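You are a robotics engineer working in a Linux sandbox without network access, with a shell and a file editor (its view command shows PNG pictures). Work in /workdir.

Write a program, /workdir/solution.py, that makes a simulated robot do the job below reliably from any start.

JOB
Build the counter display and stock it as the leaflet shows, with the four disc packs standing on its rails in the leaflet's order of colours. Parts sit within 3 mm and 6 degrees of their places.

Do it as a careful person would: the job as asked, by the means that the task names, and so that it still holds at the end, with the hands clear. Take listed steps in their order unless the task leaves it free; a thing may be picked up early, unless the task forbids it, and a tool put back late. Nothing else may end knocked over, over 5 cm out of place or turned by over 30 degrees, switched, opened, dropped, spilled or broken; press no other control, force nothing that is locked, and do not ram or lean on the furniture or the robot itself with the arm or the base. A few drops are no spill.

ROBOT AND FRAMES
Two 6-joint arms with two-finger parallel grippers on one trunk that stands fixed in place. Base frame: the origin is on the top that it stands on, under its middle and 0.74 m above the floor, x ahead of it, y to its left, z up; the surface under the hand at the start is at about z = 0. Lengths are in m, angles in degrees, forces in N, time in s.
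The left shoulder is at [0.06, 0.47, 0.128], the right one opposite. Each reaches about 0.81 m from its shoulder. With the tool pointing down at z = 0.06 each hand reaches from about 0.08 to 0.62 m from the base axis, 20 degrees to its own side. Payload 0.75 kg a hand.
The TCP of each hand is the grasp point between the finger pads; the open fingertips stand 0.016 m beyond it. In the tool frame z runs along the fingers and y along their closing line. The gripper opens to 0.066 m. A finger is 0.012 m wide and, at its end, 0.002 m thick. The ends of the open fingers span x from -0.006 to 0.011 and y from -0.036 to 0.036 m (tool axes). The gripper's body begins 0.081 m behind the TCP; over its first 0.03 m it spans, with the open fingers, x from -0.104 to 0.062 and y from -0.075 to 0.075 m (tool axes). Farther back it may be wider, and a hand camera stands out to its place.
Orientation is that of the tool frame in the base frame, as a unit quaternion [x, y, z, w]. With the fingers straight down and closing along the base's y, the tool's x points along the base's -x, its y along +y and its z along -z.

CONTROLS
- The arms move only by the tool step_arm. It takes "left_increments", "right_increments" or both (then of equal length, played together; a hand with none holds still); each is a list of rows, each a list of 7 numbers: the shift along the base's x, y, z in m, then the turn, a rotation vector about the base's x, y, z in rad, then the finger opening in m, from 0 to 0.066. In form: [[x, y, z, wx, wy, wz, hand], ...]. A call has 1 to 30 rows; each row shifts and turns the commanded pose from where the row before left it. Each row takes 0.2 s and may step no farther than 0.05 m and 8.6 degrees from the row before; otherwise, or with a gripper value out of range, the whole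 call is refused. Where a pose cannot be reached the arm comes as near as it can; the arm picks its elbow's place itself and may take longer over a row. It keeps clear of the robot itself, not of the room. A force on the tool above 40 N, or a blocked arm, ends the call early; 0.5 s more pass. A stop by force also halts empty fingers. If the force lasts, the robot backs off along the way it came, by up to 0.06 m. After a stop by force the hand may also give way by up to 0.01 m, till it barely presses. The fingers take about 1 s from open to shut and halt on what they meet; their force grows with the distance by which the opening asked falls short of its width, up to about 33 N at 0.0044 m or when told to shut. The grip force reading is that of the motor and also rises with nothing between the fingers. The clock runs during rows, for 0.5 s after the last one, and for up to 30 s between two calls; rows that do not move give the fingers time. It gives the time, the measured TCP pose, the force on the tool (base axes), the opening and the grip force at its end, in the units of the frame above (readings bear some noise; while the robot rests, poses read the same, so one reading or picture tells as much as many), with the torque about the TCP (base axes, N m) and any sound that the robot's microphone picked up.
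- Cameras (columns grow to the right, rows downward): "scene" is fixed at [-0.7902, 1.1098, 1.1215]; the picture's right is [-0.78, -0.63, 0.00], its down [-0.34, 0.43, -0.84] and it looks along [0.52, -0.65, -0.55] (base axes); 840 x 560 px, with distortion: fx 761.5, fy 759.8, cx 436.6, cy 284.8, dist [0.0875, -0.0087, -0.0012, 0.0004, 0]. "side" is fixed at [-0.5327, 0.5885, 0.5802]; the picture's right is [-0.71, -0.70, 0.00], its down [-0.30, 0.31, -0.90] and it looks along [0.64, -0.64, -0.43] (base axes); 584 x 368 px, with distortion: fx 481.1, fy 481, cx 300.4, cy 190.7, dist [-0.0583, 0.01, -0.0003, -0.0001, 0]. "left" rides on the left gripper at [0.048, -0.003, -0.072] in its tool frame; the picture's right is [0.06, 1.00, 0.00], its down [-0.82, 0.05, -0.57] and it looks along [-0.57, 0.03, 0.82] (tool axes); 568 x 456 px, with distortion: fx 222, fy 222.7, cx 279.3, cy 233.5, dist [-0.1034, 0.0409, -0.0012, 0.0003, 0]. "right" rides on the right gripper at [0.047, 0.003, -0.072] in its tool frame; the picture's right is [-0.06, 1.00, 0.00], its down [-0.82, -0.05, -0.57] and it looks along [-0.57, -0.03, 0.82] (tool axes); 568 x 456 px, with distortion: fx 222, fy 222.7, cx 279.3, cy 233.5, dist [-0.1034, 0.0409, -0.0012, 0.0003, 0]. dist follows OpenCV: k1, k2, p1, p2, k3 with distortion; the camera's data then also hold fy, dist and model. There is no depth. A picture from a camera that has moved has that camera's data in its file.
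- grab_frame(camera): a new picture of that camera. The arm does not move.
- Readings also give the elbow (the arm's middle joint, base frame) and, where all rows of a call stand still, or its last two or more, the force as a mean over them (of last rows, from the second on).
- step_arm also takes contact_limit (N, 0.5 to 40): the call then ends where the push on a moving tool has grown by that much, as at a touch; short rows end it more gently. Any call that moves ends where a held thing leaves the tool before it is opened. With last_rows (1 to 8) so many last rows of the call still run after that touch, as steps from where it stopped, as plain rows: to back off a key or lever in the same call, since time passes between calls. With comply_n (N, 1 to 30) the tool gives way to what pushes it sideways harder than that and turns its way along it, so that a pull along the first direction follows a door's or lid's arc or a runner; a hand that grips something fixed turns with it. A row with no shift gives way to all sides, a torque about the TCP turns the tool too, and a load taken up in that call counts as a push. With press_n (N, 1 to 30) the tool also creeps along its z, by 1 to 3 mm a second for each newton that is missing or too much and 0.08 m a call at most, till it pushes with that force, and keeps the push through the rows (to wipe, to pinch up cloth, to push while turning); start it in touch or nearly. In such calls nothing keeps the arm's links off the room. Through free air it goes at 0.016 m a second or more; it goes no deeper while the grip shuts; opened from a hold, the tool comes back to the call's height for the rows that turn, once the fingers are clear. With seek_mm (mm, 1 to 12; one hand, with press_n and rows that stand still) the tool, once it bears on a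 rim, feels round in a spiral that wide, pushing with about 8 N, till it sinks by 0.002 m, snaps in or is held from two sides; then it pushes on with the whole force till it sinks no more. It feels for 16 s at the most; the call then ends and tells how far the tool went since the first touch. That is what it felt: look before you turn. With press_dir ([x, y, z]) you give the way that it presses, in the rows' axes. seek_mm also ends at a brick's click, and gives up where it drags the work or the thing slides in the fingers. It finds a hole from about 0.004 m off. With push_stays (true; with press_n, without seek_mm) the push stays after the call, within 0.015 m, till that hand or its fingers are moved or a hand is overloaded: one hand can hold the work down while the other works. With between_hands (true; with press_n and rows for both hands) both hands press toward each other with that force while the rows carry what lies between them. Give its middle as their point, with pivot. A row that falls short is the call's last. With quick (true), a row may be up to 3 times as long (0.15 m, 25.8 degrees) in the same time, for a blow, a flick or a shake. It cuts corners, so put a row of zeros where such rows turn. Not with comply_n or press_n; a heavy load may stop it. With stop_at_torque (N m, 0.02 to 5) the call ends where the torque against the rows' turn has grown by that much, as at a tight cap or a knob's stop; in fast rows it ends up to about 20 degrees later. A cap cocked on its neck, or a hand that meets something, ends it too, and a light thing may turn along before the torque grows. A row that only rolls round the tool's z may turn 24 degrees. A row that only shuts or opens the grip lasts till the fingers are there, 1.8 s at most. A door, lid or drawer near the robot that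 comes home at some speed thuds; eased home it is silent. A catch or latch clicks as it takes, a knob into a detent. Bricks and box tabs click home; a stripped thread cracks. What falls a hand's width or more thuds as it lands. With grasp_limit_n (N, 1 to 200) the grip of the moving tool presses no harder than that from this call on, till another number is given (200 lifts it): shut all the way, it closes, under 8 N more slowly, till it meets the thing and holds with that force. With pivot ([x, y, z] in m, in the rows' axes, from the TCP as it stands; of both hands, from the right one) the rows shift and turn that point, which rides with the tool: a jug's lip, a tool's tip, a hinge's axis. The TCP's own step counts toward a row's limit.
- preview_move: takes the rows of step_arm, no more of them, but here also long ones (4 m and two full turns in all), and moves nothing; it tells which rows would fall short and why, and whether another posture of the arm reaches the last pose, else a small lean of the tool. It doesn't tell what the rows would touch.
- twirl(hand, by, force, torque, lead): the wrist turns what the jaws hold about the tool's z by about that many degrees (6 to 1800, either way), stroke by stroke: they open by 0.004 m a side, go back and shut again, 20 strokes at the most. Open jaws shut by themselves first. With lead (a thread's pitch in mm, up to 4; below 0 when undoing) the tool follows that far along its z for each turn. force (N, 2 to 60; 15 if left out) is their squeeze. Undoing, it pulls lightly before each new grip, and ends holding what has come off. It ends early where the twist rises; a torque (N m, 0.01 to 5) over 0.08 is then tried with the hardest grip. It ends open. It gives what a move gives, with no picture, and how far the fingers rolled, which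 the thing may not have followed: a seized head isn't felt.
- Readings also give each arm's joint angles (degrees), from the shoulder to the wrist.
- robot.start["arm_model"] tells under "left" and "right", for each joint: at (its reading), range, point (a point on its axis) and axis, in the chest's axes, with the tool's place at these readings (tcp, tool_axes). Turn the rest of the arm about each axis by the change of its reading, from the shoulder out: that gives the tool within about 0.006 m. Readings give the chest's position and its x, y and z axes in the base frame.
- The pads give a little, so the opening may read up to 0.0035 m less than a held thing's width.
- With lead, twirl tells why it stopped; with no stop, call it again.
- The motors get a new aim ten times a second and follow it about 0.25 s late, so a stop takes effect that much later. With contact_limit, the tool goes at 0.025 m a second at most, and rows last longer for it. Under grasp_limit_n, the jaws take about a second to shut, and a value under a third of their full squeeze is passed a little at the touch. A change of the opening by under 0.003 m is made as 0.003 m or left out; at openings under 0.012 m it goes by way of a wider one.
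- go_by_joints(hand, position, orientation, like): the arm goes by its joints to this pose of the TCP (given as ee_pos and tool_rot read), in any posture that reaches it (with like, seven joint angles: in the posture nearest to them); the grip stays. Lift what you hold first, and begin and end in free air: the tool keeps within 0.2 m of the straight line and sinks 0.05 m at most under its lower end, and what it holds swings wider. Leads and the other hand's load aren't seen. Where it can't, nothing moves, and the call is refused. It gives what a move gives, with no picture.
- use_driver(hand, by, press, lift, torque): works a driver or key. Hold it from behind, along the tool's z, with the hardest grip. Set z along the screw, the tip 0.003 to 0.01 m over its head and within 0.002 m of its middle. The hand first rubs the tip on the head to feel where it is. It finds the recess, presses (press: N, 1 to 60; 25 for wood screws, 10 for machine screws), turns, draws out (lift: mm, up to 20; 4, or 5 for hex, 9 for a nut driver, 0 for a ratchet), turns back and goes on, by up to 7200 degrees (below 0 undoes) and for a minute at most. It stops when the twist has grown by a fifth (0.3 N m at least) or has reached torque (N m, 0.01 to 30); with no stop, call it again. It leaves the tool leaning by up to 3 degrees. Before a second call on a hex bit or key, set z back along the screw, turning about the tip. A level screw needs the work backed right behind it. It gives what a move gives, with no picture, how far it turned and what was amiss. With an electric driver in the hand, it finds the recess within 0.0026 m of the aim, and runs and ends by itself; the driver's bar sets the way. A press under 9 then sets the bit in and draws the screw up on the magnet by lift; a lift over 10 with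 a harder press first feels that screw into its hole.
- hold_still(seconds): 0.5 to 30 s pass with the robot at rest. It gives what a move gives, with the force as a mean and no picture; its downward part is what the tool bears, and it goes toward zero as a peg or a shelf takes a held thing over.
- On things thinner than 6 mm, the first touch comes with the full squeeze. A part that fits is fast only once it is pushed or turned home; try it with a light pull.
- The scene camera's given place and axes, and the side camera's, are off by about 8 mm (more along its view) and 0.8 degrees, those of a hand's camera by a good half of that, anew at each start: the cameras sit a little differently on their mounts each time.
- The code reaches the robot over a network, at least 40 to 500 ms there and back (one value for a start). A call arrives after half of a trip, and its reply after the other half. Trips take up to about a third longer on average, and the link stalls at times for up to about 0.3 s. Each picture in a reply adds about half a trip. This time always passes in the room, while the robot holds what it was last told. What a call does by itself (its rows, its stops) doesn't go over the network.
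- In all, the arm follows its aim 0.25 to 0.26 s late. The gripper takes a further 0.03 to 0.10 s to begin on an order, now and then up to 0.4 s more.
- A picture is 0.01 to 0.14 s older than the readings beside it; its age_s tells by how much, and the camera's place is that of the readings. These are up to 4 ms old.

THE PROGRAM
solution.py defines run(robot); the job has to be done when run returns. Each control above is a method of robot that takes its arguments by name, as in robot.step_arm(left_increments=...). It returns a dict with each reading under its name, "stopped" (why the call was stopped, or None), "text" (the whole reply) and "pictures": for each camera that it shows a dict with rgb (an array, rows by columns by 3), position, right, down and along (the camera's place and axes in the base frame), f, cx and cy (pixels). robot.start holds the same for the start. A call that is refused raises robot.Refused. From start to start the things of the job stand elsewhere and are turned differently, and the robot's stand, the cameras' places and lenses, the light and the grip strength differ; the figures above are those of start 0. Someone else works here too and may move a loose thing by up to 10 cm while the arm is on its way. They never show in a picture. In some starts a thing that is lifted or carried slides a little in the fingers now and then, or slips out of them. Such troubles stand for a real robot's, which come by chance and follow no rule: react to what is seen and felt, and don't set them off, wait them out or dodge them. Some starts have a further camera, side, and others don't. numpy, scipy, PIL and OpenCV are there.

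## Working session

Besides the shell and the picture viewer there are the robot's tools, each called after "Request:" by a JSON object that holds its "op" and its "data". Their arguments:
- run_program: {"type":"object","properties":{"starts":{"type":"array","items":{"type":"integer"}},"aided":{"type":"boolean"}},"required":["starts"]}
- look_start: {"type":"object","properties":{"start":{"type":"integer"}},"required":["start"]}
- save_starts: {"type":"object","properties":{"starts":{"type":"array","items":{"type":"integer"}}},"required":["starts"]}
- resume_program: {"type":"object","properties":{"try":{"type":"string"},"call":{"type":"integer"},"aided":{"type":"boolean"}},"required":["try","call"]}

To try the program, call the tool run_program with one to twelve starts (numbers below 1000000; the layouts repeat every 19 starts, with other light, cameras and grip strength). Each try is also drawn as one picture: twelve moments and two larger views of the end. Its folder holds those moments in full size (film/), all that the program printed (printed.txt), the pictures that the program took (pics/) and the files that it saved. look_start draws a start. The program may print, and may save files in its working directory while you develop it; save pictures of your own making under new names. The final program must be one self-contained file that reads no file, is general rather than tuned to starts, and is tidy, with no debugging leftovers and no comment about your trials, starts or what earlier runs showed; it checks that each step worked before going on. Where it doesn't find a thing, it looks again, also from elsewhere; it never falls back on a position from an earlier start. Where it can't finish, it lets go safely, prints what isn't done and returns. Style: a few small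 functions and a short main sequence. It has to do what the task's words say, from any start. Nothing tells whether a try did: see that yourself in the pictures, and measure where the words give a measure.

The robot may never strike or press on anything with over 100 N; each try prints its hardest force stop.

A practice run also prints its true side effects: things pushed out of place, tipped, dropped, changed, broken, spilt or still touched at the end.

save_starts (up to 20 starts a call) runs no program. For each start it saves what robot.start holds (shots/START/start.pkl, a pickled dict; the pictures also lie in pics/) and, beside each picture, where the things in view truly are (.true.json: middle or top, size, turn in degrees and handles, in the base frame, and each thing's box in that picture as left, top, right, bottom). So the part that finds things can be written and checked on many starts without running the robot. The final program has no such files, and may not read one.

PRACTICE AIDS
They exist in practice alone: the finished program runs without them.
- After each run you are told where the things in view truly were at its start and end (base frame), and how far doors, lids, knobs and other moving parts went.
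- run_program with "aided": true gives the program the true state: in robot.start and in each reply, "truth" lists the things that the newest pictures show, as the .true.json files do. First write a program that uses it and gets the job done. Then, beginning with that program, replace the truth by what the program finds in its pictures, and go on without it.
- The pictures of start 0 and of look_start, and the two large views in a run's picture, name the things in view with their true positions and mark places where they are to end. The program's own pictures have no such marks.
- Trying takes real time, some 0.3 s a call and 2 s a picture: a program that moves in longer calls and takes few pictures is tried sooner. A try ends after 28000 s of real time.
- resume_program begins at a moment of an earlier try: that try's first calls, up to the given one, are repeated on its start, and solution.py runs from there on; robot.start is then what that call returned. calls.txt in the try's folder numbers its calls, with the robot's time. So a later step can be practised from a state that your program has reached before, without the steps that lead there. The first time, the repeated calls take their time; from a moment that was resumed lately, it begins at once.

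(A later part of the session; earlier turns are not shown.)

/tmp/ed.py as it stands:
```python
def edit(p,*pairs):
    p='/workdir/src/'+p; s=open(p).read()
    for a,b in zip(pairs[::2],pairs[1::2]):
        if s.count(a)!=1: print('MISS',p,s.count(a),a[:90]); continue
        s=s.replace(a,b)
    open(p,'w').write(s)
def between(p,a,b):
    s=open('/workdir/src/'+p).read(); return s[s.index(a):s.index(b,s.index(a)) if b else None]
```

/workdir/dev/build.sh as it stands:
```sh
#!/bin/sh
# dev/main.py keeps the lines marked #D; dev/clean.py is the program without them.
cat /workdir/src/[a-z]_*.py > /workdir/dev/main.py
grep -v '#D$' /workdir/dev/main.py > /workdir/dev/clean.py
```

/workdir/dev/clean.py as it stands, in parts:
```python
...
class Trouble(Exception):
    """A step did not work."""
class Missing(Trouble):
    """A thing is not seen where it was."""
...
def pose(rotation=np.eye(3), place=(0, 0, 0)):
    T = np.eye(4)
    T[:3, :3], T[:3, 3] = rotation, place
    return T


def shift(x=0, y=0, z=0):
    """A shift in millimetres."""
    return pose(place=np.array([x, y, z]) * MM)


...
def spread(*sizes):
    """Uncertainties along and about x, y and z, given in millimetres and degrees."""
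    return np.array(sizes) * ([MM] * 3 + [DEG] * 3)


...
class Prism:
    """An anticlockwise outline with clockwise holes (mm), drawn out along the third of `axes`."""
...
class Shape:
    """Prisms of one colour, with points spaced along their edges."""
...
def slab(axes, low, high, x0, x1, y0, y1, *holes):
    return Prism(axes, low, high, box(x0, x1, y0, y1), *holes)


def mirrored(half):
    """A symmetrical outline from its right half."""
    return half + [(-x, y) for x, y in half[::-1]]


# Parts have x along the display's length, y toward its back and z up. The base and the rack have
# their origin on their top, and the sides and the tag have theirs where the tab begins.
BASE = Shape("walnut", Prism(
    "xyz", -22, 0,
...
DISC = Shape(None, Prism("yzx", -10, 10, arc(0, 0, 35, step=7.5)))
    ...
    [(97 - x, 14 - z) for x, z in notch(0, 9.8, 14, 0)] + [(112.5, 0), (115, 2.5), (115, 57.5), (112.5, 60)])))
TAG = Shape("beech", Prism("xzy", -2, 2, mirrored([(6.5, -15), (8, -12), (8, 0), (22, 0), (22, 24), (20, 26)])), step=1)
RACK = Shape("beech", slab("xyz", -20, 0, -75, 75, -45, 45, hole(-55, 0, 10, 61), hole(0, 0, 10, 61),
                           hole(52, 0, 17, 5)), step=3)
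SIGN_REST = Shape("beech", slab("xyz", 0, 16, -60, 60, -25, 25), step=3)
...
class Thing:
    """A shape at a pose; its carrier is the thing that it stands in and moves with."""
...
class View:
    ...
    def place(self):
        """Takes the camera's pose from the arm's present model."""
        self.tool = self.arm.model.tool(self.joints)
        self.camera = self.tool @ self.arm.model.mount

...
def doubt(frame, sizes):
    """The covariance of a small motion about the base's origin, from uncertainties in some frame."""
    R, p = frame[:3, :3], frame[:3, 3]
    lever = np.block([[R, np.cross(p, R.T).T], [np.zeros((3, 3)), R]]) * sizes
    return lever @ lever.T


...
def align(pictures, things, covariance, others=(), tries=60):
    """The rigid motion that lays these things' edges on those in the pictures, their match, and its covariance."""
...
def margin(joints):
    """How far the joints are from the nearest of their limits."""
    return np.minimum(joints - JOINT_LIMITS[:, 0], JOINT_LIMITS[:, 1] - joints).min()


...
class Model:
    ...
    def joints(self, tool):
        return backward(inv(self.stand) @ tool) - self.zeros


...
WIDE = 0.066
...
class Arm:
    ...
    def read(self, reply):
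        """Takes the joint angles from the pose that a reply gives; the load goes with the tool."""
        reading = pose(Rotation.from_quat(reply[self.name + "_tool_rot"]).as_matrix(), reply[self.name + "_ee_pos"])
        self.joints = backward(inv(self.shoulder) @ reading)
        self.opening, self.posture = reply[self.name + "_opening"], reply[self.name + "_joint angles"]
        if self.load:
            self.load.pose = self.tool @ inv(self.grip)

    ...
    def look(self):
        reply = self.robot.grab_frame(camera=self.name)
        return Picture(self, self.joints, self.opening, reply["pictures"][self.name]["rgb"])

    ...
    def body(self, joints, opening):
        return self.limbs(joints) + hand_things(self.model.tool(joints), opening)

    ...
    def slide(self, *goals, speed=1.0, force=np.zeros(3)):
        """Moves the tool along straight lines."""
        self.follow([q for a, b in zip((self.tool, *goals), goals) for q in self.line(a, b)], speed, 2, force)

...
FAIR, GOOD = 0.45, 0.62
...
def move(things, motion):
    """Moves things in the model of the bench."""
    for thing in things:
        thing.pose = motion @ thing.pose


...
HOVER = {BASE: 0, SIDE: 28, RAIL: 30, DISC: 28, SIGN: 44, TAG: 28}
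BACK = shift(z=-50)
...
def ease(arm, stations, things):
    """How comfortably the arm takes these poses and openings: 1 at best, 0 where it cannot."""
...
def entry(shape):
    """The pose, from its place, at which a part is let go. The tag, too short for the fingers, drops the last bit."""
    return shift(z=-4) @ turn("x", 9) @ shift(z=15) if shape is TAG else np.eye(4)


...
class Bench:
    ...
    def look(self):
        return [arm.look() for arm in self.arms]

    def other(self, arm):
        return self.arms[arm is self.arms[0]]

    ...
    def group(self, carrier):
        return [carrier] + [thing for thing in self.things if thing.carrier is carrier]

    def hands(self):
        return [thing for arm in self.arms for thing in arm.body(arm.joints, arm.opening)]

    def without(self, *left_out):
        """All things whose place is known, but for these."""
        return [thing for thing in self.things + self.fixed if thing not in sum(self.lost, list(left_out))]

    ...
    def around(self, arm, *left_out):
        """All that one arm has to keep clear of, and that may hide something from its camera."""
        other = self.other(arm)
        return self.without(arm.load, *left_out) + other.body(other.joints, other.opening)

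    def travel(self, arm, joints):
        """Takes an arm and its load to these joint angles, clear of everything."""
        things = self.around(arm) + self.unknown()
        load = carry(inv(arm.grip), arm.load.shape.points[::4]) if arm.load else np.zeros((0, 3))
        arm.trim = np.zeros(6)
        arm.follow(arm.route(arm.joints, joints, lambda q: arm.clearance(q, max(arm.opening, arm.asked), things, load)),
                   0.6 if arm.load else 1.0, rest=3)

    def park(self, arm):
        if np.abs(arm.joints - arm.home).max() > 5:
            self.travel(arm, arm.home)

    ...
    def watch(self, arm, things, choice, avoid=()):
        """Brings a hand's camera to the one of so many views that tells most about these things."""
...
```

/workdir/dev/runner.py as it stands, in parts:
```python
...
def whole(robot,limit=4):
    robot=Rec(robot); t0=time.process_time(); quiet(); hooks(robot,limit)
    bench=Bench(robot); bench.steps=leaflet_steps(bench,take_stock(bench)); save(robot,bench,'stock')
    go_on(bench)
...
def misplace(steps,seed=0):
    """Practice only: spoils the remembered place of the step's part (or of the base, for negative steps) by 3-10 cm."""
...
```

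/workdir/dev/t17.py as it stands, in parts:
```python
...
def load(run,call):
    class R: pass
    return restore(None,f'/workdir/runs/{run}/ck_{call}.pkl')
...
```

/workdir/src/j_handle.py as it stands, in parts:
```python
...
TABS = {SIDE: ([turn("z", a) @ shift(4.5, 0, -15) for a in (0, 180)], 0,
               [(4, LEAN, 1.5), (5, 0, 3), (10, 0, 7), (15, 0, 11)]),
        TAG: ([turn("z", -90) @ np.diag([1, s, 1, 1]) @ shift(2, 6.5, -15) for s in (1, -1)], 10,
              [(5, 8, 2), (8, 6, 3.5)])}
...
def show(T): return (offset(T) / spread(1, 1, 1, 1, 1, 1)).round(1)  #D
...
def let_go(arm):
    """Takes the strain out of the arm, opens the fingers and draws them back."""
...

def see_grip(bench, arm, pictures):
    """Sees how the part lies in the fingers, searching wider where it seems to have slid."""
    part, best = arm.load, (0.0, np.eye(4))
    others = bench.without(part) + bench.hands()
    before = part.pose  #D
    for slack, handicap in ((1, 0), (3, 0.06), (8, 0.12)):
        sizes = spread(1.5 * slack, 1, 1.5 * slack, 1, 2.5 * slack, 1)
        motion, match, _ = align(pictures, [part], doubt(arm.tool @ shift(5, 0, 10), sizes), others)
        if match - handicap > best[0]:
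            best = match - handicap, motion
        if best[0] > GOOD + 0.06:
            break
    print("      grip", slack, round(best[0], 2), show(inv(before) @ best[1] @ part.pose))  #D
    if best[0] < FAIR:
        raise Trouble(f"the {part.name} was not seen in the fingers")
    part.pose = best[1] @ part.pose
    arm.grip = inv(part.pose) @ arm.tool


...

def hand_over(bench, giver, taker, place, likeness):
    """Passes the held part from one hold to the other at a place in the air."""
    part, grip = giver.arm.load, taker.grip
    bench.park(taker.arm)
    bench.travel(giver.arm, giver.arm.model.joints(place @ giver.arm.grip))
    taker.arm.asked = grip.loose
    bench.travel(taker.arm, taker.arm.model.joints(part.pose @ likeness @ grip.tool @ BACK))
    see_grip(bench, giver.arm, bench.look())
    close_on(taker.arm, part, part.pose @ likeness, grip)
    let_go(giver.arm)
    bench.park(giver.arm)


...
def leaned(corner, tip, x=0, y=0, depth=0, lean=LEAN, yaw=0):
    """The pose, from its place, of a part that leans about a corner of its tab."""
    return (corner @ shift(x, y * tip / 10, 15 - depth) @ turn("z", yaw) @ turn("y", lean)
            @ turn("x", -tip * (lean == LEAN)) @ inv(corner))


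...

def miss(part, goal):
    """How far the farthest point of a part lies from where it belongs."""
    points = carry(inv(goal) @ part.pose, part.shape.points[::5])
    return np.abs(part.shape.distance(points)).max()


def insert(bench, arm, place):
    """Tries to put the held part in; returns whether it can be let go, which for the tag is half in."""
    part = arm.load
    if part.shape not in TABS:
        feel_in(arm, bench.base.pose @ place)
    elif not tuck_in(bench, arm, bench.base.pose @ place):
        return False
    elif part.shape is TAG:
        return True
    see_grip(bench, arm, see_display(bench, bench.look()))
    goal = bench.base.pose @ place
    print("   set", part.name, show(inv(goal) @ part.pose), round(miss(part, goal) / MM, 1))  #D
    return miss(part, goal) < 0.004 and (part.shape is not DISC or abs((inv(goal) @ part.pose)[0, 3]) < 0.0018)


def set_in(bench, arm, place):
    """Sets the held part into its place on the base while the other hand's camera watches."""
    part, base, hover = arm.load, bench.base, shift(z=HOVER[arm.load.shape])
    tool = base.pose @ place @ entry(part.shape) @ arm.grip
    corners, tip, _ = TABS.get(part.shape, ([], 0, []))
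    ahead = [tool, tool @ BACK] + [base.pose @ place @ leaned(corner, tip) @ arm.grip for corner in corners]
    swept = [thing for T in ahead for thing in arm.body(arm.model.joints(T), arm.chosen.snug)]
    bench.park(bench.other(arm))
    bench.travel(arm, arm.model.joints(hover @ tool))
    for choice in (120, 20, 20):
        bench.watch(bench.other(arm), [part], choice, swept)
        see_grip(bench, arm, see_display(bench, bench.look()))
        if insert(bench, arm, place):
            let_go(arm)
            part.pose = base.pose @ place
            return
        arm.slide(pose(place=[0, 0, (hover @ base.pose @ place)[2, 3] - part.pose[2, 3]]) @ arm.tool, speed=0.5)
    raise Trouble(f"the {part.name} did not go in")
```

```bash
cd /workdir && rm -rf /tmp/src_040 && cp -r src /tmp/src_040 && cat /tmp/ed.py && python3 - <<'EOF'
import sys; sys.path.insert(0,'/tmp')
from ed import *
edit('src/b_parts.py','''TAG = Shape("beech", Prism("xzy", -2, 2, mirrored([(6.5, -15), (8, -12), (8, 0), (22, 0), (22, 24), (20, 26)])), step=1)
''','''TAG = Shape("beech", Prism("xzy", -2, 2, mirrored([(6.5, -15), (8, -12), (8, 0), (22, 0), (22, 24), (20, 26)])),
            slab("xzy", -2.3, 2.3, -20.3, 20.3, 1.7, 24.3), step=1)
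''','''# Parts have x along the display's length, y toward its back and z up. The base and the rack have
# their origin on their top, and the sides and the tag have theirs where the tab begins.
''','''# Parts have x along the display's length, y toward its back and z up. The base and the rack have their origin on
# their top, and the sides and the tag have theirs where the tab begins. The tag's slab stands for its labels.
''')
s=open('src/j_handle.py').read()
a=s.index('def see_grip'); b=s.index('def hand_over')
s=s[:a]+'''def realign(pictures, things, frame, firm, loose, others):
    """The match and the motion of things that may have slid; searches wider in the loose directions till it is good."""
    best = 0.0, np.eye(4)
    for slack, handicap in ((1, 0), (3, 0.06), (8, 0.12)):
        motion, match, _ = align(pictures, things, doubt(frame, firm + slack * loose), others)
        if match - handicap > best[0]:
            best = match - handicap, motion
        if best[0] > GOOD + 0.06:
            break
    return best


def see_grip(bench, arm, pictures):
    """Sees how the part lies in the fingers."""
    part = arm.load
    before = part.pose  #D
    match, motion = realign(pictures, [part], arm.tool @ shift(5, 0, 10), spread(0, 1, 0, 1, 0, 1),
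                            spread(1.5, 0, 1.5, 0, 2.5, 0), bench.without(part) + bench.hands())
    print("      grip", round(match, 2), show(inv(before) @ motion @ part.pose))  #D
    if match < FAIR:
        raise Trouble(f"the {part.name} was not seen in the fingers")
    part.pose = motion @ part.pose
    arm.grip = inv(part.pose) @ arm.tool


def see_display(bench, pictures):
    """Sees where the display stands, and corrects each picture's camera by what it shows of it."""
    display = bench.group(bench.base)
    frame = [thing for thing in display if thing.shape is not DISC]
    others = bench.without(*frame) + bench.hands()
    before = bench.base.pose  #D
    match, motion = realign(pictures, frame, bench.base.pose, spread(0, 0, 0.3, 0.1, 0.1, 0),
                            spread(2, 2, 0, 0, 0, 1), others)
    moved = [Thing(thing.name, thing.shape, motion @ thing.pose) for thing in frame]
    fits = [align([p], moved, doubt(p.camera, spread(1.3, 1.3, 1.3, 0.3, 0.3, 0.3)), others, 20) for p in pictures]
    print("      display", round(match, 2), show(inv(before) @ motion @ before), *[f"{m:.2f} {show(inv(before) @ T @ before)[:3]}" for T, m, _ in fits])  #D
    if np.mean([match for _, match, _ in fits if match] or 0) < FAIR + 0.05:
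        raise Missing(bench.base)
    move(display, motion)
    for picture, (error, match, _) in zip(pictures, fits):
        if match > FAIR:
            picture.camera = inv(error) @ picture.camera
    return pictures


'''+s[b:]
a=s.index('def set_in')
s=s[:a]+'''def approach(bench, arm, place):
    """Stops high over the display, sees that it still stands there, and brings the held part down over its place."""
    def above(height):
        return arm.model.joints(shift(z=height) @ bench.base.pose @ place @ entry(arm.load.shape) @ arm.grip)

    watcher, hover = bench.other(arm), HOVER[arm.load.shape]
    bench.park(watcher)
    bench.travel(arm, above(next((height for height in (130, 100, 70) if margin(above(height)) > 5), hover)))
    try:
        see_display(bench, [arm.look()])
    except Missing:
        bench.watch(watcher, [bench.base], 20)
        see_display(bench, [watcher.look()])
        bench.park(watcher)
    bench.travel(arm, above(hover))


def set_in(bench, arm, place):
    """Sets the held part into its place on the base while the other hand's camera watches."""
    approach(bench, arm, place)
    part, base, hover = arm.load, bench.base, shift(z=HOVER[arm.load.shape])
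    tool = base.pose @ place @ entry(part.shape) @ arm.grip
    corners, tip, _ = TABS.get(part.shape, ([], 0, []))
    ahead = [tool, tool @ BACK] + [base.pose @ place @ leaned(corner, tip) @ arm.grip for corner in corners]
    swept = [thing for T in ahead for thing in arm.body(arm.model.joints(T), arm.chosen.snug)]
    for choice in (120, 20, 20):
        bench.watch(bench.other(arm), [part], choice, swept)
        see_grip(bench, arm, see_display(bench, bench.look()))
        if insert(bench, arm, place):
            let_go(arm)
            part.pose = base.pose @ place
            return
        arm.slide(pose(place=[0, 0, (hover @ base.pose @ place)[2, 3] - part.pose[2, 3]]) @ arm.tool, speed=0.5)
    raise Trouble(f"the {part.name} did not go in")
'''
open('src/j_handle.py','w').write(s)
EOF
sh dev/build.sh; python3 -m pyflakes dev/clean.py 2>/dev/null; awk 'length>120' dev/clean.py; cat src/d_kin.py
```

```text
def edit(p,*pairs):
    p='/workdir/src/'+p; s=open(p).read()
    for a,b in zip(pairs[::2],pairs[1::2]):
        if s.count(a)!=1: print('MISS',p,s.count(a),a[:90]); continue
        s=s.replace(a,b)
    open(p,'w').write(s)
def between(p,a,b):
    s=open('/workdir/src/'+p).read(); return s[s.index(a):s.index(b,s.index(a)) if b else None]


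# ---------------------------------------------------------------- the arms' geometry

UPPER_ARM, FOREARM, HAND = 305.94, 300.0, 200.0
JOINT_LIMITS = np.array([(-170, 170), (-88, 78), (16, 160), (-170, 170), (8, 122), (-170, 170)])
# How far the camera's mount, the shoulder and the joints' zeros are likely to be off.
ERROR_SIZES = np.r_[spread(5, 5, 8, 0.5, 0.5, 0.5), spread(5, 5, 0.3, 0.3, 0.3, 0.3), 2, 1, 1, 3, 2, 1]


def forward(joints):
    """The tool's pose in the shoulder's frame."""
    return (turn("z", joints[0]) @ turn("y", joints[1]) @ shift(z=UPPER_ARM) @ turn("y", joints[2]) @ shift(z=FOREARM)
            @ turn("z", joints[3]) @ turn("y", joints[4]) @ turn("z", joints[5]) @ shift(z=HAND))


def backward(T):
    """The joint angles for a pose in the shoulder's frame; the elbow is straight where it is too far."""
    x, y, z = T[:3, 3] / MM - HAND * T[:3, 2]
    stretch = (x * x + y * y + z * z - UPPER_ARM ** 2 - FOREARM ** 2) / (2 * UPPER_ARM * FOREARM)
    bend = math.acos(min(1, max(-1, stretch)))
    lean = math.atan2(math.hypot(x, y), z) - math.atan2(FOREARM * math.sin(bend), UPPER_ARM + FOREARM * math.cos(bend))
    waist = math.atan2(y, x)
    M = (turn("z", waist / DEG) @ turn("y", (lean + bend) / DEG)).T @ T
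    return np.degrees([waist, lean, bend, math.atan2(M[1, 2], M[0, 2]), math.acos(min(1, max(-1, M[2, 2]))),
                       math.atan2(M[2, 1], -M[2, 0])])


def margin(joints):
    """How far the joints are from the nearest of their limits."""
    return np.minimum(joints - JOINT_LIMITS[:, 0], JOINT_LIMITS[:, 1] - joints).min()


def sag(joints):
    """By how much the aims of the joints must lead them to bear the arm's weight."""
    upper, fore = math.sin(joints[1] * DEG), math.sin((joints[1] + joints[2]) * DEG)
    outward = (turn("z", -joints[0]) @ forward(joints))[0, 2]
    return np.array([0, -0.7 * upper - 0.5 * fore - 0.25 * outward, -0.45 * fore - 0.15 * outward, 0,
                     -0.15 - 0.4 * outward, 0])


def camera_pose(data):
    return pose(Rotation.from_matrix(np.c_[data["right"], data["down"], data["along"]]).as_matrix(), data["position"])


class Model:
    """Where an arm's tool and camera truly are at given joint readings."""

    def __init__(self, shoulder, mount, errors=np.zeros(18)):
        self.mount = mount @ nudge(errors[:6])
        self.stand = shoulder @ nudge(errors[6:12])
        self.zeros = errors[12:]

    def tool(self, joints):
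        return self.stand @ forward(joints + self.zeros)

    def joints(self, tool):
        return backward(inv(self.stand) @ tool) - self.zerosTraceback (most recent call last):
  File "<stdin>", line 3, in <module>
  File "/tmp/ed.py", line 2, in edit
    p='/workdir/src/'+p; s=open(p).read()
                           ~~~~^^^
FileNotFoundError: [Errno 2] No such file or directory: '/workdir/src/src/b_parts.py'
```

```bash
cd /workdir && python3 - <<'EOF'
import sys; sys.path.insert(0,'/tmp')
from ed import *
edit('b_parts.py','''TAG = Shape("beech", Prism("xzy", -2, 2, mirrored([(6.5, -15), (8, -12), (8, 0), (22, 0), (22, 24), (20, 26)])), step=1)
''','''TAG = Shape("beech", Prism("xzy", -2, 2, mirrored([(6.5, -15), (8, -12), (8, 0), (22, 0), (22, 24), (20, 26)])),
            slab("xzy", -2.3, 2.3, -20.3, 20.3, 1.7, 24.3), step=1)
''','''# Parts have x along the display's length, y toward its back and z up. The base and the rack have
# their origin on their top, and the sides and the tag have theirs where the tab begins.
''','''# Parts have x along the display's length, y toward its back and z up. The base and the rack have their origin on
# their top, and the sides and the tag have theirs where the tab begins. The tag's slab stands for its labels.
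''')
s=open('src/j_handle.py').read()
a=s.index('def see_grip'); b=s.index('def hand_over')
s=s[:a]+'''def realign(pictures, things, frame, firm, loose, others):
    """The match and the motion of things that may have slid; searches wider in the loose directions till it is good."""
    best = 0.0, np.eye(4)
    for slack, handicap in ((1, 0), (3, 0.06), (8, 0.12)):
        motion, match, _ = align(pictures, things, doubt(frame, firm + slack * loose), others)
        if match - handicap > best[0]:
            best = match - handicap, motion
        if best[0] > GOOD + 0.06:
            break
    return best


def see_grip(bench, arm, pictures):
    """Sees how the part lies in the fingers."""
    part = arm.load
    before = part.pose  #D
    match, motion = realign(pictures, [part], arm.tool @ shift(5, 0, 10), spread(0, 1, 0, 1, 0, 1),
                            spread(1.5, 0, 1.5, 0, 2.5, 0), bench.without(part) + bench.hands())
    print("      grip", round(match, 2), show(inv(before) @ motion @ part.pose))  #D
    if match < FAIR:
        raise Trouble(f"the {part.name} was not seen in the fingers")
    part.pose = motion @ part.pose
    arm.grip = inv(part.pose) @ arm.tool


def see_display(bench, pictures):
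    """Sees where the display stands, and corrects each picture's camera by what it shows of it."""
    display = bench.group(bench.base)
    frame = [thing for thing in display if thing.shape is not DISC]
    others = bench.without(*frame) + bench.hands()
    before = bench.base.pose  #D
    match, motion = realign(pictures, frame, bench.base.pose, spread(0, 0, 0.3, 0.1, 0.1, 0),
                            spread(2, 2, 0, 0, 0, 1), others)
    moved = [Thing(thing.name, thing.shape, motion @ thing.pose) for thing in frame]
    fits = [align([p], moved, doubt(p.camera, spread(1.3, 1.3, 1.3, 0.3, 0.3, 0.3)), others, 20) for p in pictures]
    print("      display", round(match, 2), show(inv(before) @ motion @ before), *[f"{m:.2f} {show(inv(before) @ T @ before)[:3]}" for T, m, _ in fits])  #D
    if np.mean([match for _, match, _ in fits if match] or 0) < FAIR + 0.05:
        raise Missing(bench.base)
    move(display, motion)
    for picture, (error, match, _) in zip(pictures, fits):
        if match > FAIR:
            picture.camera = inv(error) @ picture.camera
    return pictures


'''+s[b:]
a=s.index('def set_in')
s=s[:a]+'''def approach(bench, arm, place):
    """Stops high over the display, sees that it still stands there, and brings the held part down over its place."""
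    def above(height):
        return shift(z=height) @ bench.base.pose @ place @ entry(arm.load.shape) @ arm.grip

    watcher, hover = bench.other(arm), HOVER[arm.load.shape]
    bench.park(watcher)
    heights = [height for height in (130, 100, 70) if ease(arm, [(above(height), WIDE)], bench.around(arm)) > 0.2]
    print("      approach", heights)  #D
    bench.travel(arm, arm.model.joints(above(max(heights, default=hover))))
    try:
        see_display(bench, [arm.look()])
    except Missing:
        bench.watch(watcher, [bench.base], 20)
        see_display(bench, [watcher.look()])
        bench.park(watcher)
    bench.travel(arm, arm.model.joints(above(hover)))


def set_in(bench, arm, place):
    """Sets the held part into its place on the base while the other hand's camera watches."""
    approach(bench, arm, place)
    part, base, hover = arm.load, bench.base, shift(z=HOVER[arm.load.shape])
    tool = base.pose @ place @ entry(part.shape) @ arm.grip
    corners, tip, _ = TABS.get(part.shape, ([], 0, []))
    ahead = [tool, tool @ BACK] + [base.pose @ place @ leaned(corner, tip) @ arm.grip for corner in corners]
    swept = [thing for T in ahead for thing in arm.body(arm.model.joints(T), arm.chosen.snug)]
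    for choice in (120, 20, 20):
        bench.watch(bench.other(arm), [part], choice, swept)
        see_grip(bench, arm, see_display(bench, bench.look()))
        if insert(bench, arm, place):
            let_go(arm)
            part.pose = base.pose @ place
            return
        arm.slide(pose(place=[0, 0, (hover @ base.pose @ place)[2, 3] - part.pose[2, 3]]) @ arm.tool, speed=0.5)
    raise Trouble(f"the {part.name} did not go in")
'''
open('src/j_handle.py','w').write(s)
EOF
sh dev/build.sh; python3 -m pyflakes dev/clean.py 2>/dev/null; awk 'length>120' dev/clean.py; cat src/g_find.py src/f_calib.py
```

```text
# ---------------------------------------------------------------- finding things

VOXEL = 0.006
CORNER, CELLS = np.array([-0.02, -0.64, 0.003]), np.array([110, 194, 22])
CENTRES = CORNER + VOXEL * np.indices(CELLS).reshape(3, -1).T
# Each colour's range of hue and of strength, as it differs from the table's.
HUES = {"walnut": (-52, -28, 0.14, 0.8), "beech": (-67, -46, 0.2, 0.8), "maroon": (-25, 20, 0.25, 0.9),
        "pink": (-26, 3, 0.2, 0.46), "yellow": (-92, -69, 0.25, 0.9), "green": (-150, -105, 0.18, 0.6)}
COLOURS = [*HUES, "white"]
PACK_COLOURS = ("pink", "yellow", "green", "white")
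# Shares of a thing's edges that the pictures must show, and how far a thing may be from where it is thought to be.
FAIR, GOOD = 0.45, 0.62
SLIGHT, FLAT, LOOSE = spread(1, 1, 1, 0.3, 0.3, 0.3), spread(3, 3, 0, 0, 0, 2), spread(3, 3, 2, 4, 4, 4)


def table_tone(pictures):
    """The logarithm of the bare table's colour in one camera."""
    spots = RANDOM.uniform((0.08, -0.4, 0), (0.45, 0.4, 0), (800, 3))
    tones = np.log(np.vstack([p.sample(p.project(spots)[None])[0][p.shows(spots)] for p in pictures]).clip(0) + 5)
    tones = tones[tones[:, 0] - tones[:, 2] < 0.12]
    return np.median(tones - tones[:, 1:2], 0) + np.median(tones[:, 1])


def colour_masks(rgb, tone):
    """For each pixel: whether it has each of the colours, and last whether it is light enough to tell."""
    red, light, blue = np.moveaxis(np.log(rgb.clip(0) + 5) - tone, -1, 0)
    hue, strength = np.degrees(np.arctan2(blue - light, red - light)), np.hypot(blue - light, red - light)
    masks = [(hue > a) & (hue < b) & (strength > c) & (strength < d) for a, b, c, d in HUES.values()]
    masks.append((strength < 0.13) & (light > -0.55) & (light + 10 * (light - blue) > 0.42))
    telling = (light > -0.55) | (strength > 0.2)
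    return np.stack([*masks, telling], -1) & telling[..., None]


def vote(pictures, known=()):
    """For each voxel, how well the pictures agree on each colour there; what known things explain counts little."""
    total = np.zeros((2, len(CENTRES), len(COLOURS)), np.float32)
    for picture in pictures:
        masks = colour_masks(cv2.GaussianBlur(picture.rgb, (0, 0), 1.0), picture.arm.tone)
        weights = np.repeat(masks[..., -1:], len(COLOURS), 2).astype(np.float32)
        for thing in known:
            colours = slice(None) if thing.shape is LEAFLET else COLOURS.index(thing.colour)
            covered = picture.silhouette(thing)
            weights[covered, colours] = np.minimum(weights[covered, colours], 1 / len(pictures))
        local = carry(inv(picture.camera), CENTRES)
        ahead = np.flatnonzero((local[:, 2] > 0.04) & (norm(local, axis=1) < 0.6))
        pixels = picture.project(CENTRES[ahead]).round().astype(int)
        within = ((pixels >= 0) & (pixels < picture.size)).all(1)
        columns, rows = pixels[within].T
        total[:, ahead[within]] += np.stack([masks[..., :-1] * weights, weights])[:, rows, columns]
    return (total[0] / (total[1] + 1)) ** 2


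def probes(things):
    """Points in and around a group in its first member's frame, with the colour and the weight of each."""
    rows = []
    for thing in things:
        shape, place = thing.shape, inv(things[0].pose) @ thing.pose
        inner = RANDOM.uniform(shape.low, shape.high, (2000, 3))
        outer = RANDOM.uniform(shape.low - 0.02, shape.high + 0.02, (2000, 3))
        gaps = np.min([t.shape.distance(carry(inv(t.pose) @ thing.pose, outer))
                       for t in things if t.colour == thing.colour], 0)
        for points, weight in ((inner[shape.distance(inner) < 0], 1.0), (outer[(gaps > 0.01) & (gaps < 0.02)], -0.7)):
            points = points[:200 // len(things)]
            labelled = (shape is TAG) & (points[:, 2] > 0)
            rows += [[*p, COLOURS.index("white" if label else thing.colour), weight / len(points) / len(things)]
                     for p, label in zip(carry(place, points), labelled)]
    rows = np.array(rows)
    return rows[:, :3], rows[:, 3].astype(int), rows[:, 4]


def jostle(poses, sizes):
    """The poses, each shifted and turned at random."""
    steps, poses = RANDOM.normal(size=(len(poses), 6)) * sizes, poses.copy()
    poses[:, :3, :3] = Rotation.from_rotvec(steps[:, 3:]).as_matrix() @ poses[:, :3, :3]
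    poses[:, :3, 3] += steps[:, :3]
    return poses


def guesses(votes, points, colours, weights, rests):
    """Random poses of rest, each of which puts one of the inner probes where its colour has votes."""
    seeds = RANDOM.choice(np.flatnonzero(weights > 0), 12000 + 40 * len(rests))
    poses = jostle(np.array(rests)[RANDOM.integers(len(rests), size=len(seeds))], spread(0, 0, 0, 0, 0, 360))
    poses[:, :2, 3] = 0
    spots = np.einsum("nij,nj->ni", poses[:, :3, :3], points[seeds]) + poses[:, :3, 3]
    layers = (spots[:, 2] // VOXEL).astype(int).clip(0, CELLS[2] - 1)
    for colour, layer in set(zip(colours[seeds], layers)):
        these = (colours[seeds] == colour) & (layers == layer)
        chance = votes[layer::CELLS[2], colour].astype(float) ** 2 + 1e-12
        targets = RANDOM.choice(CENTRES[layer::CELLS[2], :2], these.sum(), p=chance / chance.sum())
        poses[these, :2, 3] = targets - spots[these, :2]
    return poses


def propose(votes, things, rests, slack, count=6):
    """The few poses of a group's first member at which the votes fit the group best, each with its merit."""
    points, colours, weights = probes(things)

    def score(poses):
        cells = ((points @ poses[:, :3, :3].transpose(0, 2, 1) + poses[:, None, :3, 3] - CORNER) / VOXEL).round()
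        counted = ((cells >= 0) & (cells < CELLS)).all(2) | (weights < 0)
        cells = np.ravel_multi_index(np.moveaxis(cells.astype(int), -1, 0), CELLS, mode="clip")
        return (votes[cells, colours] * counted) @ weights

    poses = guesses(votes, points, colours, weights, rests)
    poses = poses[np.argsort(-np.hstack([score(part) for part in np.array_split(poses, 20)]))[:len(poses) // 100]]
    for scale in np.geomspace(4, 0.5, 14):
        tried = np.stack([poses] + [jostle(poses, scale * slack) for _ in range(9)], 1)
        scores = score(tried.reshape(-1, 4, 4)).reshape(len(poses), -1)
        poses = tried[np.arange(len(poses)), scores.argmax(1)]
    chosen, shape = [], things[0].shape
    for place, merit in sorted(zip(poses, scores.max(1)), key=lambda pair: -pair[1]):
        gaps = [shape.distance(carry(inv(other) @ place, shape.points[::5])).max() for other, _ in chosen]
        if len(chosen) < count and min(gaps, default=1) > 0.012 * len(chosen):
            chosen.append((place, merit))
    return chosen


def best_pictures(pictures, things, others, count):
    """The pictures that show most of these things from nearest."""
    points = np.vstack([carry(t.pose, t.shape.points[::len(t.shape.points) // 40]) for t in things])
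    return sorted(pictures, key=lambda p: -p.shows(points + [0, 0, 0.001], others).mean()
                  / norm(p.camera[:3, 3] - things[0].middle))[:count]


def move(things, motion):
    """Moves things in the model of the bench."""
    for thing in things:
        thing.pose = motion @ thing.pose


def refine(pictures, things, sizes, others):
    """Moves things together to where the pictures show them nearby, and returns how well they match there."""
    motion, match, _ = align(pictures, things, doubt(pose(place=things[0].middle), sizes), others)
    if match > FAIR:
        move(things, motion)
    return match


def find(pictures, votes, things, rests, slack, others):
    """Moves a group to where its colours and edges fit the pictures best; returns how well its edges match there."""
    first = things[0]
    alike = [other for other in others if other.colour == first.colour]
    best_score, best_match, best_place = 0.0, 0.0, first.pose
    for width in (1, 2, 3):
        for place, merit in [(best_place, 0.3)] + propose(votes, things, rests, slack):
            move(things, place @ inv(first.pose))
            match = refine(best_pictures(pictures, things, others, 5), things, width * slack + SLIGHT, others)
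            vacant = distance(carry(first.pose, first.shape.points), alike) > -0.004
            if vacant and merit > 0.12 and match + merit > best_score:
                best_score, best_match, best_place = match + merit, match, first.pose
        if best_match > GOOD:
            break
    move(things, best_place @ inv(first.pose))
    print("   found", first.name, first.colour, round(best_match, 2), round(best_score - best_match, 2), first.middle.round(3))  #D
    return best_match


def erase(votes, things):
    """Takes away the votes that these things account for."""
    for thing in things:
        local = carry(inv(thing.pose), CENTRES)
        near = np.flatnonzero(np.maximum(thing.shape.low - local, local - thing.shape.high).max(1) < 0.008)
        votes[near[thing.shape.distance(local[near]) < 0.008]] = 0


def read_order(pictures, panel, others):
    """The packs' colours from left to right in the leaflet's view from above."""
    tally = np.zeros((4, len(COLOURS) + 1))
    for picture in best_pictures(pictures, [panel], others, 4):
        for counts, x in zip(tally, STRIPES):
            points = carry(panel.pose, np.array([(x + dx, -1, z) for dx in (-1.5, 1.5) for z in range(54, 71, 2)]) * MM)
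            colours = picture.sample(picture.project(points)[None])[0][picture.shows(points, others)]
            counts += colour_masks(colours, picture.arm.tone).sum(0)
    tally[:, COLOURS.index("white")] = 0
    scores = {order: sum(counts[COLOURS.index(c)] / max(counts[-1], 1) for counts, c in zip(tally, order))
              for order in itertools.permutations(PACK_COLOURS)}
    order = max(scores, key=scores.get)
    print("   order", order, scores[order])  #D
    if scores[order] < 1.5:
        raise Trouble("the leaflet's order of colours could not be read")
    return order


# ---------------------------------------------------------------- calibration

Sighting = collections.namedtuple("Sighting", "picture camera place weight")


def fit_arms(arms, base, sightings):
    """Fits the arms' errors and the base's place to sightings of the base; returns how far each of these misses."""
    first = base.pose

    def apply(values):
        for arm, errors in zip(arms, values[3:].reshape(-1, 18)):
            arm.model = Model(arm.shoulder, arm.mount, errors * ERROR_SIZES)
        base.pose = first @ shift(*values[:2]) @ turn("z", values[2])

    def misses(values):
        apply(values)
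        return np.concatenate([values[3:]] + [
            weight @ offset(camera @ inv(p.arm.model.tool(p.joints) @ p.arm.model.mount) @ base.pose @ inv(seen))
            for p, camera, seen, weight in sightings])

    values = np.zeros(3 + 18 * len(arms))
    for loss in ("soft_l1", "cauchy"):
        values = least_squares(misses, values, loss=loss, f_scale=2.0, max_nfev=30).x
    return np.abs(misses(values)[18 * len(arms):]).reshape(-1, 6).max(1)


def sight(picture, base, slack):
    """How well a picture shows the base, and the sighting: where it shows it, and the weight that this deserves."""
    covariance = (doubt(picture.camera, slack * spread(8, 8, 8, 3, 3, 3))
                  + doubt(base.pose, slack * spread(12, 12, 1, 0, 0, 5)))
    motion, match, sure = align([picture], [base], covariance, tries=int(20 + 180 * slack))
    weight = np.linalg.cholesky(inv(sure + doubt(picture.camera, spread(0.2, 0.2, 0.2, 0.08, 0.08, 0.08)))).T
    return match, Sighting(picture, picture.camera, motion @ base.pose, weight)


def calibrate(arms, base, pictures):
    """Fits the arms' errors ever more closely, and which way the base faces; returns whether the pictures agree."""
    for slack in (1.0, 0.3, 0.1):
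        if slack == 0.3:
            ways = [Thing(base.name, base.shape, base.pose @ T) for T in (np.eye(4), shift(y=-5) @ turn("z", 180))]
            base.pose = max(ways, key=lambda way: sum(sight(p, way, slack)[0] for p in pictures)).pose
        found = [sight(p, base, slack) for p in pictures]
        sightings = [sighting for match, sighting in found if match > 0.5]
        misses = fit_arms(arms, base, sightings)
        for picture in pictures:
            picture.place()
    print('   calibration', np.round([m for m, _ in found], 2), misses.round(1))  #D
    return all(sum(s.picture.arm is arm and miss < 4 for s, miss in zip(sightings, misses)) >= 5 for arm in arms)
```

```bash
cd /workdir && python3 - <<'EOF'
import sys; sys.path.insert(0,'/tmp')
from ed import *
edit('j_handle.py','''    if np.mean([match for _, match, _ in fits if match] or 0) < FAIR + 0.05:
        raise Missing(bench.base)
''','''    if np.mean([match for _, match, _ in fits if match] or 0) < FAIR + 0.05 or miss(moved[0], bench.base.pose) > 0.015:
        raise Missing(bench.base)
''')
m=between('j_handle.py','def miss(','def insert')
edit('j_handle.py',m,'','def realign(',m+'def realign(')
EOF
sh dev/build.sh; awk 'length>120' dev/clean.py
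cat > solution.py <<'EOF'
import sys; sys.path.insert(0,'/workdir/dev')
from runner import *
def run(robot):
    n=int(os.getcwd().split('start')[-1])
    if n==99: misplace({-1,3,-6,7,9},n)
    if n==102: misplace({-2,-7,-9},n)
    if n==107: misplace({-3,-6,-8,-10},n)
    whole(robot,limit=11)
EOF
```

```text
(no output)
```

Request:
{"op": "run_program", "data": {"starts": [99,102,107,108,109,110]}}

```text
start 99: the program ran to its end; ended at 1922 s after 666 calls; force stops 0; side effects: none; picture: runs/041_start99/film.png
truly, at the start (base frame, m): display base middle [0.35, 0.019, 0.011], turned -101.0 degrees; display side middle [0.394, 0.35, 0.069], turned -88.0 degrees; display side middle [0.396, 0.295, 0.069], turned -88.0 degrees; price tag middle [0.393, 0.243, 0.025], turned -88.0 degrees; header sign middle [0.247, 0.332, 0.035], turned -125.0 degrees; beaded rail middle [0.162, -0.224, 0.019], turned -91.0 degrees; beaded rail middle [0.214, -0.225, 0.019], turned -91.0 degrees; disc pack middle [0.46, -0.367, 0.035], turned 92.0 degrees; disc pack middle [0.187, 0.125, 0.035], turned 45.0 degrees; disc pack middle [0.283, -0.432, 0.035], turned -101.0 degrees; disc pack middle [0.214, 0.024, 0.035], turned -24.0 degrees; leaflet middle [0.559, -0.019, 0.133], turned -89.0 degrees; rail rest middle [0.187, -0.225, 0.011], turned -91.0 degrees; pack rest middle [0.37, -0.245, 0.007], turned -90.0 degrees; sign rest middle [0.247, 0.332, 0.008], turned -125.0 degrees; parts rack middle [0.391, 0.294, 0.01], turned -88.0 degrees
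truly, at the end (base frame, m): display base middle [0.35, 0.022, 0.011], turned -101.0 degrees; display side middle [0.338, -0.074, 0.071], turned -101.0 degrees; display side middle [0.376, 0.116, 0.071], turned -101.0 degrees; price tag middle [0.291, 0.034, 0.027], turned -101.0 degrees; header sign middle [0.402, 0.012, 0.13], turned 79.0 degrees; beaded rail middle [0.366, 0.019, 0.042], turned -101.0 degrees; beaded rail middle [0.318, 0.028, 0.042], turned 79.0 degrees; disc pack middle [0.354, 0.085, 0.073], turned -101.0 degrees; disc pack middle [0.346, 0.043, 0.073], turned -101.0 degrees; disc pack middle [0.338, 0.003, 0.073], turned -101.0 degrees; disc pack middle [0.33, -0.037, 0.073], turned -101.0 degrees; sign rest middle [0.247, 0.331, 0.008], turned -124.0 degrees; parts rack middle [0.392, 0.297, 0.01], turned -87.0 degrees; rail rest middle [0.188, -0.225, 0.011], turned -92.0 degrees; pack rest middle [0.37, -0.245, 0.007], turned -90.0 degrees; clamp bar middle [0.215, -0.67, 0.016], turned -90.0 degrees
MISPLACED base 52
TROUBLE 96 0 the base is not where it was
MISPLACED rail rest 64
TROUBLE 235 3 the rail rest is not where it was
MISPLACED base 27
TROUBLE 366 5 the base is not where it was
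MISPLACED pack 60
TROUBLE 455 7 the pack is not where it was
MISPLACED rack 82
TROUBLE 598 9 the rack is not where it was
DONE 233

start 102: the program ran to its end; ended at 1579 s after 560 calls; force stops 0; side effects: none; picture: runs/041_start102/film.png
truly, at the start (base frame, m): display base middle [0.288, 0.023, 0.011], turned -79.0 degrees; display side middle [0.381, 0.321, 0.069], turned -103.0 degrees; display side middle [0.369, 0.267, 0.069], turned -103.0 degrees; price tag middle [0.353, 0.218, 0.025], turned -103.0 degrees; header sign middle [0.213, 0.33, 0.035], turned -77.0 degrees; beaded rail middle [0.226, -0.29, 0.019], turned -95.0 degrees; beaded rail middle [0.278, -0.294, 0.019], turned -95.0 degrees; disc pack middle [0.449, -0.369, 0.035], turned -87.0 degrees; disc pack middle [0.462, -0.296, 0.035], turned 0.0 degrees; disc pack middle [0.111, -0.076, 0.035], turned 24.0 degrees; disc pack middle [0.421, -0.047, 0.035], turned -2.0 degrees; parts rack middle [0.364, 0.268, 0.01], turned -103.0 degrees; leaflet middle [0.569, -0.001, 0.133], turned -92.0 degrees; sign rest middle [0.213, 0.33, 0.008], turned -77.0 degrees; pack rest middle [0.37, -0.245, 0.007], turned -90.0 degrees; rail rest middle [0.252, -0.292, 0.011], turned -95.0 degrees
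truly, at the end (base frame, m): display base middle [0.288, 0.023, 0.011], turned -79.0 degrees; display side middle [0.278, 0.119, 0.071], turned -79.0 degrees; display side middle [0.314, -0.071, 0.071], turned -79.0 degrees; price tag middle [0.23, 0.011, 0.027], turned -79.0 degrees; header sign middle [0.34, 0.033, 0.13], turned -79.0 degrees; beaded rail middle [0.305, 0.026, 0.042], turned 101.0 degrees; beaded rail middle [0.257, 0.016, 0.042], turned -79.0 degrees; disc pack middle [0.269, 0.083, 0.073], turned 101.0 degrees; disc pack middle [0.277, 0.041, 0.073], turned -79.0 degrees; disc pack middle [0.285, 0.001, 0.073], turned 101.0 degrees; disc pack middle [0.293, -0.04, 0.073], turned -79.0 degrees; sign rest middle [0.213, 0.33, 0.008], turned -77.0 degrees; rail rest middle [0.252, -0.292, 0.011], turned -95.0 degrees; parts rack middle [0.364, 0.269, 0.01], turned -103.0 degrees; pack rest middle [0.37, -0.245, 0.007], turned -90.0 degrees; clamp bar middle [0.215, -0.67, 0.016], turned -90.0 degrees
MISPLACED base 29
TROUBLE 144 1 the base is not where it was
MISPLACED base 26
TROUBLE 358 6 the base is not where it was
MISPLACED base 33
TROUBLE 468 8 the base is not where it was
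DONE 221

start 107: the program ran to its end; ended at 1923 s after 611 calls; force stops 0; side effects: none; picture: runs/041_start107/film.png
truly, at the start (base frame, m): display base middle [0.252, 0.024, 0.011], turned -3.0 degrees; display side middle [0.411, 0.274, 0.069], turned -93.0 degrees; display side middle [0.408, 0.219, 0.069], turned -93.0 degrees; price tag middle [0.4, 0.168, 0.025], turned -93.0 degrees; header sign middle [0.209, 0.25, 0.035], turned -99.0 degrees; beaded rail middle [0.191, -0.204, 0.019], turned -119.0 degrees; beaded rail middle [0.236, -0.229, 0.019], turned -119.0 degrees; disc pack middle [0.499, -0.412, 0.035], turned -74.0 degrees; disc pack middle [0.504, -0.262, 0.035], turned 174.0 degrees; disc pack middle [0.383, -0.41, 0.035], turned -115.0 degrees; disc pack middle [0.417, -0.17, 0.04], turned -86.0 degrees; parts rack middle [0.403, 0.219, 0.01], turned -93.0 degrees; rail rest middle [0.212, -0.216, 0.011], turned -119.0 degrees; pack rest middle [0.42, -0.198, 0.007], turned -86.0 degrees; leaflet middle [0.592, 0.02, 0.133], turned -93.0 degrees; sign rest middle [0.209, 0.25, 0.008], turned -99.0 degrees
truly, at the end (base frame, m): display base middle [0.249, 0.023, 0.011], turned -3.0 degrees; display side middle [0.346, 0.025, 0.071], turned -3.0 degrees; display side middle [0.152, 0.036, 0.071], turned -3.0 degrees; price tag middle [0.246, -0.037, 0.027], turned -3.0 degrees; header sign middle [0.251, 0.076, 0.13], turned 177.0 degrees; beaded rail middle [0.25, 0.04, 0.042], turned 177.0 degrees; beaded rail middle [0.247, -0.009, 0.042], turned -3.0 degrees; disc pack middle [0.187, 0.019, 0.073], turned -3.0 degrees; disc pack middle [0.227, 0.017, 0.073], turned -3.0 degrees; disc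 pack middle [0.269, 0.015, 0.073], turned -3.0 degrees; disc pack middle [0.312, 0.012, 0.073], turned -3.0 degrees; sign rest middle [0.206, 0.25, 0.008], turned -100.0 degrees; rail rest middle [0.214, -0.218, 0.011], turned -119.0 degrees; clamp bar middle [0.265, -0.67, 0.016], turned -90.0 degrees; punch carrier middle [0.16, -0.67, 0.017], turned -90.0 degrees; parts rack middle [0.403, 0.222, 0.01], turned -93.0 degrees
MISPLACED base 29
TROUBLE 172 2 the base is not where it was
MISPLACED base 47
TROUBLE 320 5 the base is not where it was
MISPLACED base 40
TROUBLE 419 7 the base is not where it was
MISPLACED base 39
TROUBLE 524 9 the base is not where it was
DONE 255

start 108: the program ran to its end; ended at 1397 s after 487 calls; force stops 0; side effects: none; picture: runs/041_start108/film.png
truly, at the start (base frame, m): display base middle [0.363, -0.025, 0.011], turned -91.0 degrees; display side middle [0.419, 0.252, 0.069], turned -94.0 degrees; display side middle [0.415, 0.197, 0.069], turned -94.0 degrees; price tag middle [0.406, 0.146, 0.025], turned -94.0 degrees; header sign middle [0.181, 0.131, 0.035], turned -63.0 degrees; beaded rail middle [0.253, -0.327, 0.019], turned -88.0 degrees; beaded rail middle [0.305, -0.325, 0.019], turned -88.0 degrees; disc pack middle [0.077, -0.088, 0.035], turned -174.0 degrees; disc pack middle [0.493, -0.06, 0.035], turned -171.0 degrees; disc pack middle [0.527, -0.295, 0.035], turned 35.0 degrees; disc pack middle [0.235, -0.131, 0.035], turned 171.0 degrees; parts rack middle [0.41, 0.198, 0.01], turned -94.0 degrees; sign rest middle [0.181, 0.131, 0.008], turned -63.0 degrees; rail rest middle [0.279, -0.326, 0.011], turned -88.0 degrees; pack rest middle [0.42, -0.295, 0.007], turned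 -90.0 degrees; leaflet middle [0.624, -0.014, 0.133], turned -91.0 degrees
truly, at the end (base frame, m): display base middle [0.362, -0.026, 0.011], turned -92.0 degrees; display side middle [0.368, -0.123, 0.071], turned -92.0 degrees; display side middle [0.373, 0.071, 0.071], turned -92.0 degrees; price tag middle [0.303, -0.024, 0.027], turned -92.0 degrees; header sign middle [0.415, -0.027, 0.13], turned -92.0 degrees; beaded rail middle [0.38, -0.027, 0.042], turned -92.0 degrees; beaded rail middle [0.331, -0.026, 0.042], turned 88.0 degrees; disc pack middle [0.357, 0.038, 0.073], turned 88.0 degrees; disc pack middle [0.356, -0.005, 0.073], turned -92.0 degrees; disc pack middle [0.355, -0.046, 0.073], turned -92.0 degrees; disc pack middle [0.353, -0.088, 0.073], turned -92.0 degrees; rail rest middle [0.277, -0.326, 0.011], turned -88.0 degrees; pack rest middle [0.42, -0.295, 0.007], turned -90.0 degrees; parts rack middle [0.408, 0.199, 0.01], turned -94.0 degrees; clamp bar middle [0.265, -0.72, 0.016], turned -90.0 degrees; sign rest middle [0.181, 0.13, 0.008], turned -63.0 degrees
DONE 179

start 109: the program ran to its end; ended at 1476 s after 623 calls; force stops 0; side effects: di side1 is still touched; picture: runs/041_start109/film.png
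truly, at the start (base frame, m): display base middle [0.338, 0.004, 0.011], turned -11.0 degrees; display side middle [0.392, 0.26, 0.069], turned -97.0 degrees; display side middle [0.385, 0.205, 0.069], turned -97.0 degrees; price tag middle [0.374, 0.154, 0.025], turned -97.0 degrees; header sign middle [0.23, 0.239, 0.035], turned -84.0 degrees; beaded rail middle [0.208, -0.22, 0.019], turned -86.0 degrees; beaded rail middle [0.26, -0.216, 0.019], turned -86.0 degrees; disc pack middle [0.347, -0.475, 0.035], turned 36.0 degrees; disc pack middle [0.361, -0.238, 0.035], turned 175.0 degrees; disc pack middle [0.536, -0.304, 0.035], turned -158.0 degrees; disc pack middle [0.556, -0.454, 0.035], turned -125.0 degrees; parts rack middle [0.38, 0.206, 0.01], turned -97.0 degrees; pack rest middle [0.413, -0.26, 0.007], turned -92.0 degrees; sign rest middle [0.23, 0.239, 0.008], turned -84.0 degrees; rail rest middle [0.233, -0.218, 0.011], turned -86.0 degrees; leaflet middle [0.605, 0.019, 0.133], turned -85.0 degrees
truly, at the end (base frame, m): display base middle [0.212, 0.023, 0.011], turned -25.0 degrees; display side middle [0.392, 0.263, 0.069], turned -98.0 degrees; display side middle [0.141, 0.05, 0.099], turned 155.0 degrees; price tag middle [0.373, 0.158, 0.025], turned -98.0 degrees; header sign middle [0.23, 0.239, 0.035], turned -84.0 degrees; beaded rail middle [0.208, -0.22, 0.019], turned -86.0 degrees; beaded rail middle [0.26, -0.216, 0.019], turned -86.0 degrees; disc pack middle [0.347, -0.475, 0.035], turned 36.0 degrees; disc pack middle [0.361, -0.238, 0.035], turned 175.0 degrees; disc pack middle [0.536, -0.304, 0.035], turned -158.0 degrees; disc pack middle [0.556, -0.454, 0.035], turned -125.0 degrees; sign rest middle [0.23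, 0.239, 0.008], turned -84.0 degrees; rail rest middle [0.233, -0.218, 0.011], turned -86.0 degrees; parts rack middle [0.38, 0.209, 0.01], turned -97.0 degrees; pack rest middle [0.413, -0.26, 0.007], turned -92.0 degrees; leaflet middle [0.605, 0.019, 0.133], turned -85.0 degrees
TROUBLE 104 0 the left arm was stopped: stopped in row 5 (left hand): the held thing left the tool; the commanded pose is now the measured one
TROUBLE 178 0 the side did not go in
TROUBLE 224 0 the side did not go in
TROUBLE 267 0 the side did not go in
TROUBLE 313 0 the side did not go in
TROUBLE 359 0 the side did not go in
TROUBLE 403 0 the side did not go in
TROUBLE 444 0 the side did not go in
TROUBLE 489 0 the side did not go in
TROUBLE 536 0 the side did not go in
TROUBLE 579 0 the side did not go in
GAVE UP the side did not go in

start 110: the program crashed; ended at 2354 s after 822 calls; force stops 0; side effects: di sign is still touched; di rail1 is still touched; di pink is still touched; picture: runs/041_start110/film.png
truly, at the start (base frame, m): display base middle [0.375, 0.032, 0.011], turned -92.0 degrees; display side middle [0.408, 0.315, 0.069], turned -101.0 degrees; display side middle [0.397, 0.261, 0.069], turned -101.0 degrees; price tag middle [0.382, 0.211, 0.025], turned -101.0 degrees; header sign middle [0.205, 0.207, 0.035], turned -65.0 degrees; beaded rail middle [0.257, -0.25, 0.019], turned -99.0 degrees; beaded rail middle [0.308, -0.258, 0.019], turned -99.0 degrees; disc pack middle [0.236, -0.034, 0.035], turned 140.0 degrees; disc pack middle [0.536, -0.43, 0.035], turned -70.0 degrees; disc pack middle [0.155, -0.125, 0.035], turned -28.0 degrees; disc pack middle [0.556, -0.159, 0.035], turned 170.0 degrees; parts rack middle [0.392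, 0.262, 0.01], turned -101.0 degrees; sign rest middle [0.205, 0.207, 0.008], turned -65.0 degrees; rail rest middle [0.282, -0.254, 0.011], turned -99.0 degrees; leaflet middle [0.606, 0.114, 0.133], turned -93.0 degrees; pack rest middle [0.42, -0.245, 0.007], turned -90.0 degrees
truly, at the end (base frame, m): display base middle [0.36, 0.437, 0.034], turned 174.0 degrees; display side middle [0.292, 0.467, 0.047], turned 52.0 degrees; display side middle [0.22, 0.27, 0.016], turned -139.0 degrees; price tag middle [0.45, 0.366, 0.025], turned -96.0 degrees; header sign middle [0.235, 0.423, 0.221], turned -11.0 degrees; beaded rail middle [0.209, 0.34, 0.024], turned 58.0 degrees; beaded rail middle [0.212, 0.491, 0.009], turned -122.0 degrees; disc pack middle [0.198, 0.486, 0.025], turned 148.0 degrees; disc pack middle [0.201, 0.41, 0.022], turned 25.0 degrees; disc pack middle [0.162, 0.362, 0.022], turned 37.0 degrees; disc pack middle [0.123, 0.32, 0.01], turned 38.0 degrees; rail rest middle [0.282, -0.254, 0.011], turned -99.0 degrees; parts rack middle [0.454, 0.418, 0.01], turned -94.0 degrees; sign rest middle [0.205, 0.206, 0.008], turned -65.0 degrees; clamp bar middle [0.265, -0.67, 0.016], turned -90.0 degrees; punch carrier middle [0.16, -0.67, 0.017], turned -90.0 degrees
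TROUBLE 508 8 the base is not where it was
TROUBLE 574 8 not found: base
TROUBLE 640 8 not found: base
TROUBLE 697 8 not found: base
TROUBLE 759 8 not found: base
TROUBLE 817 8 not found: base
```

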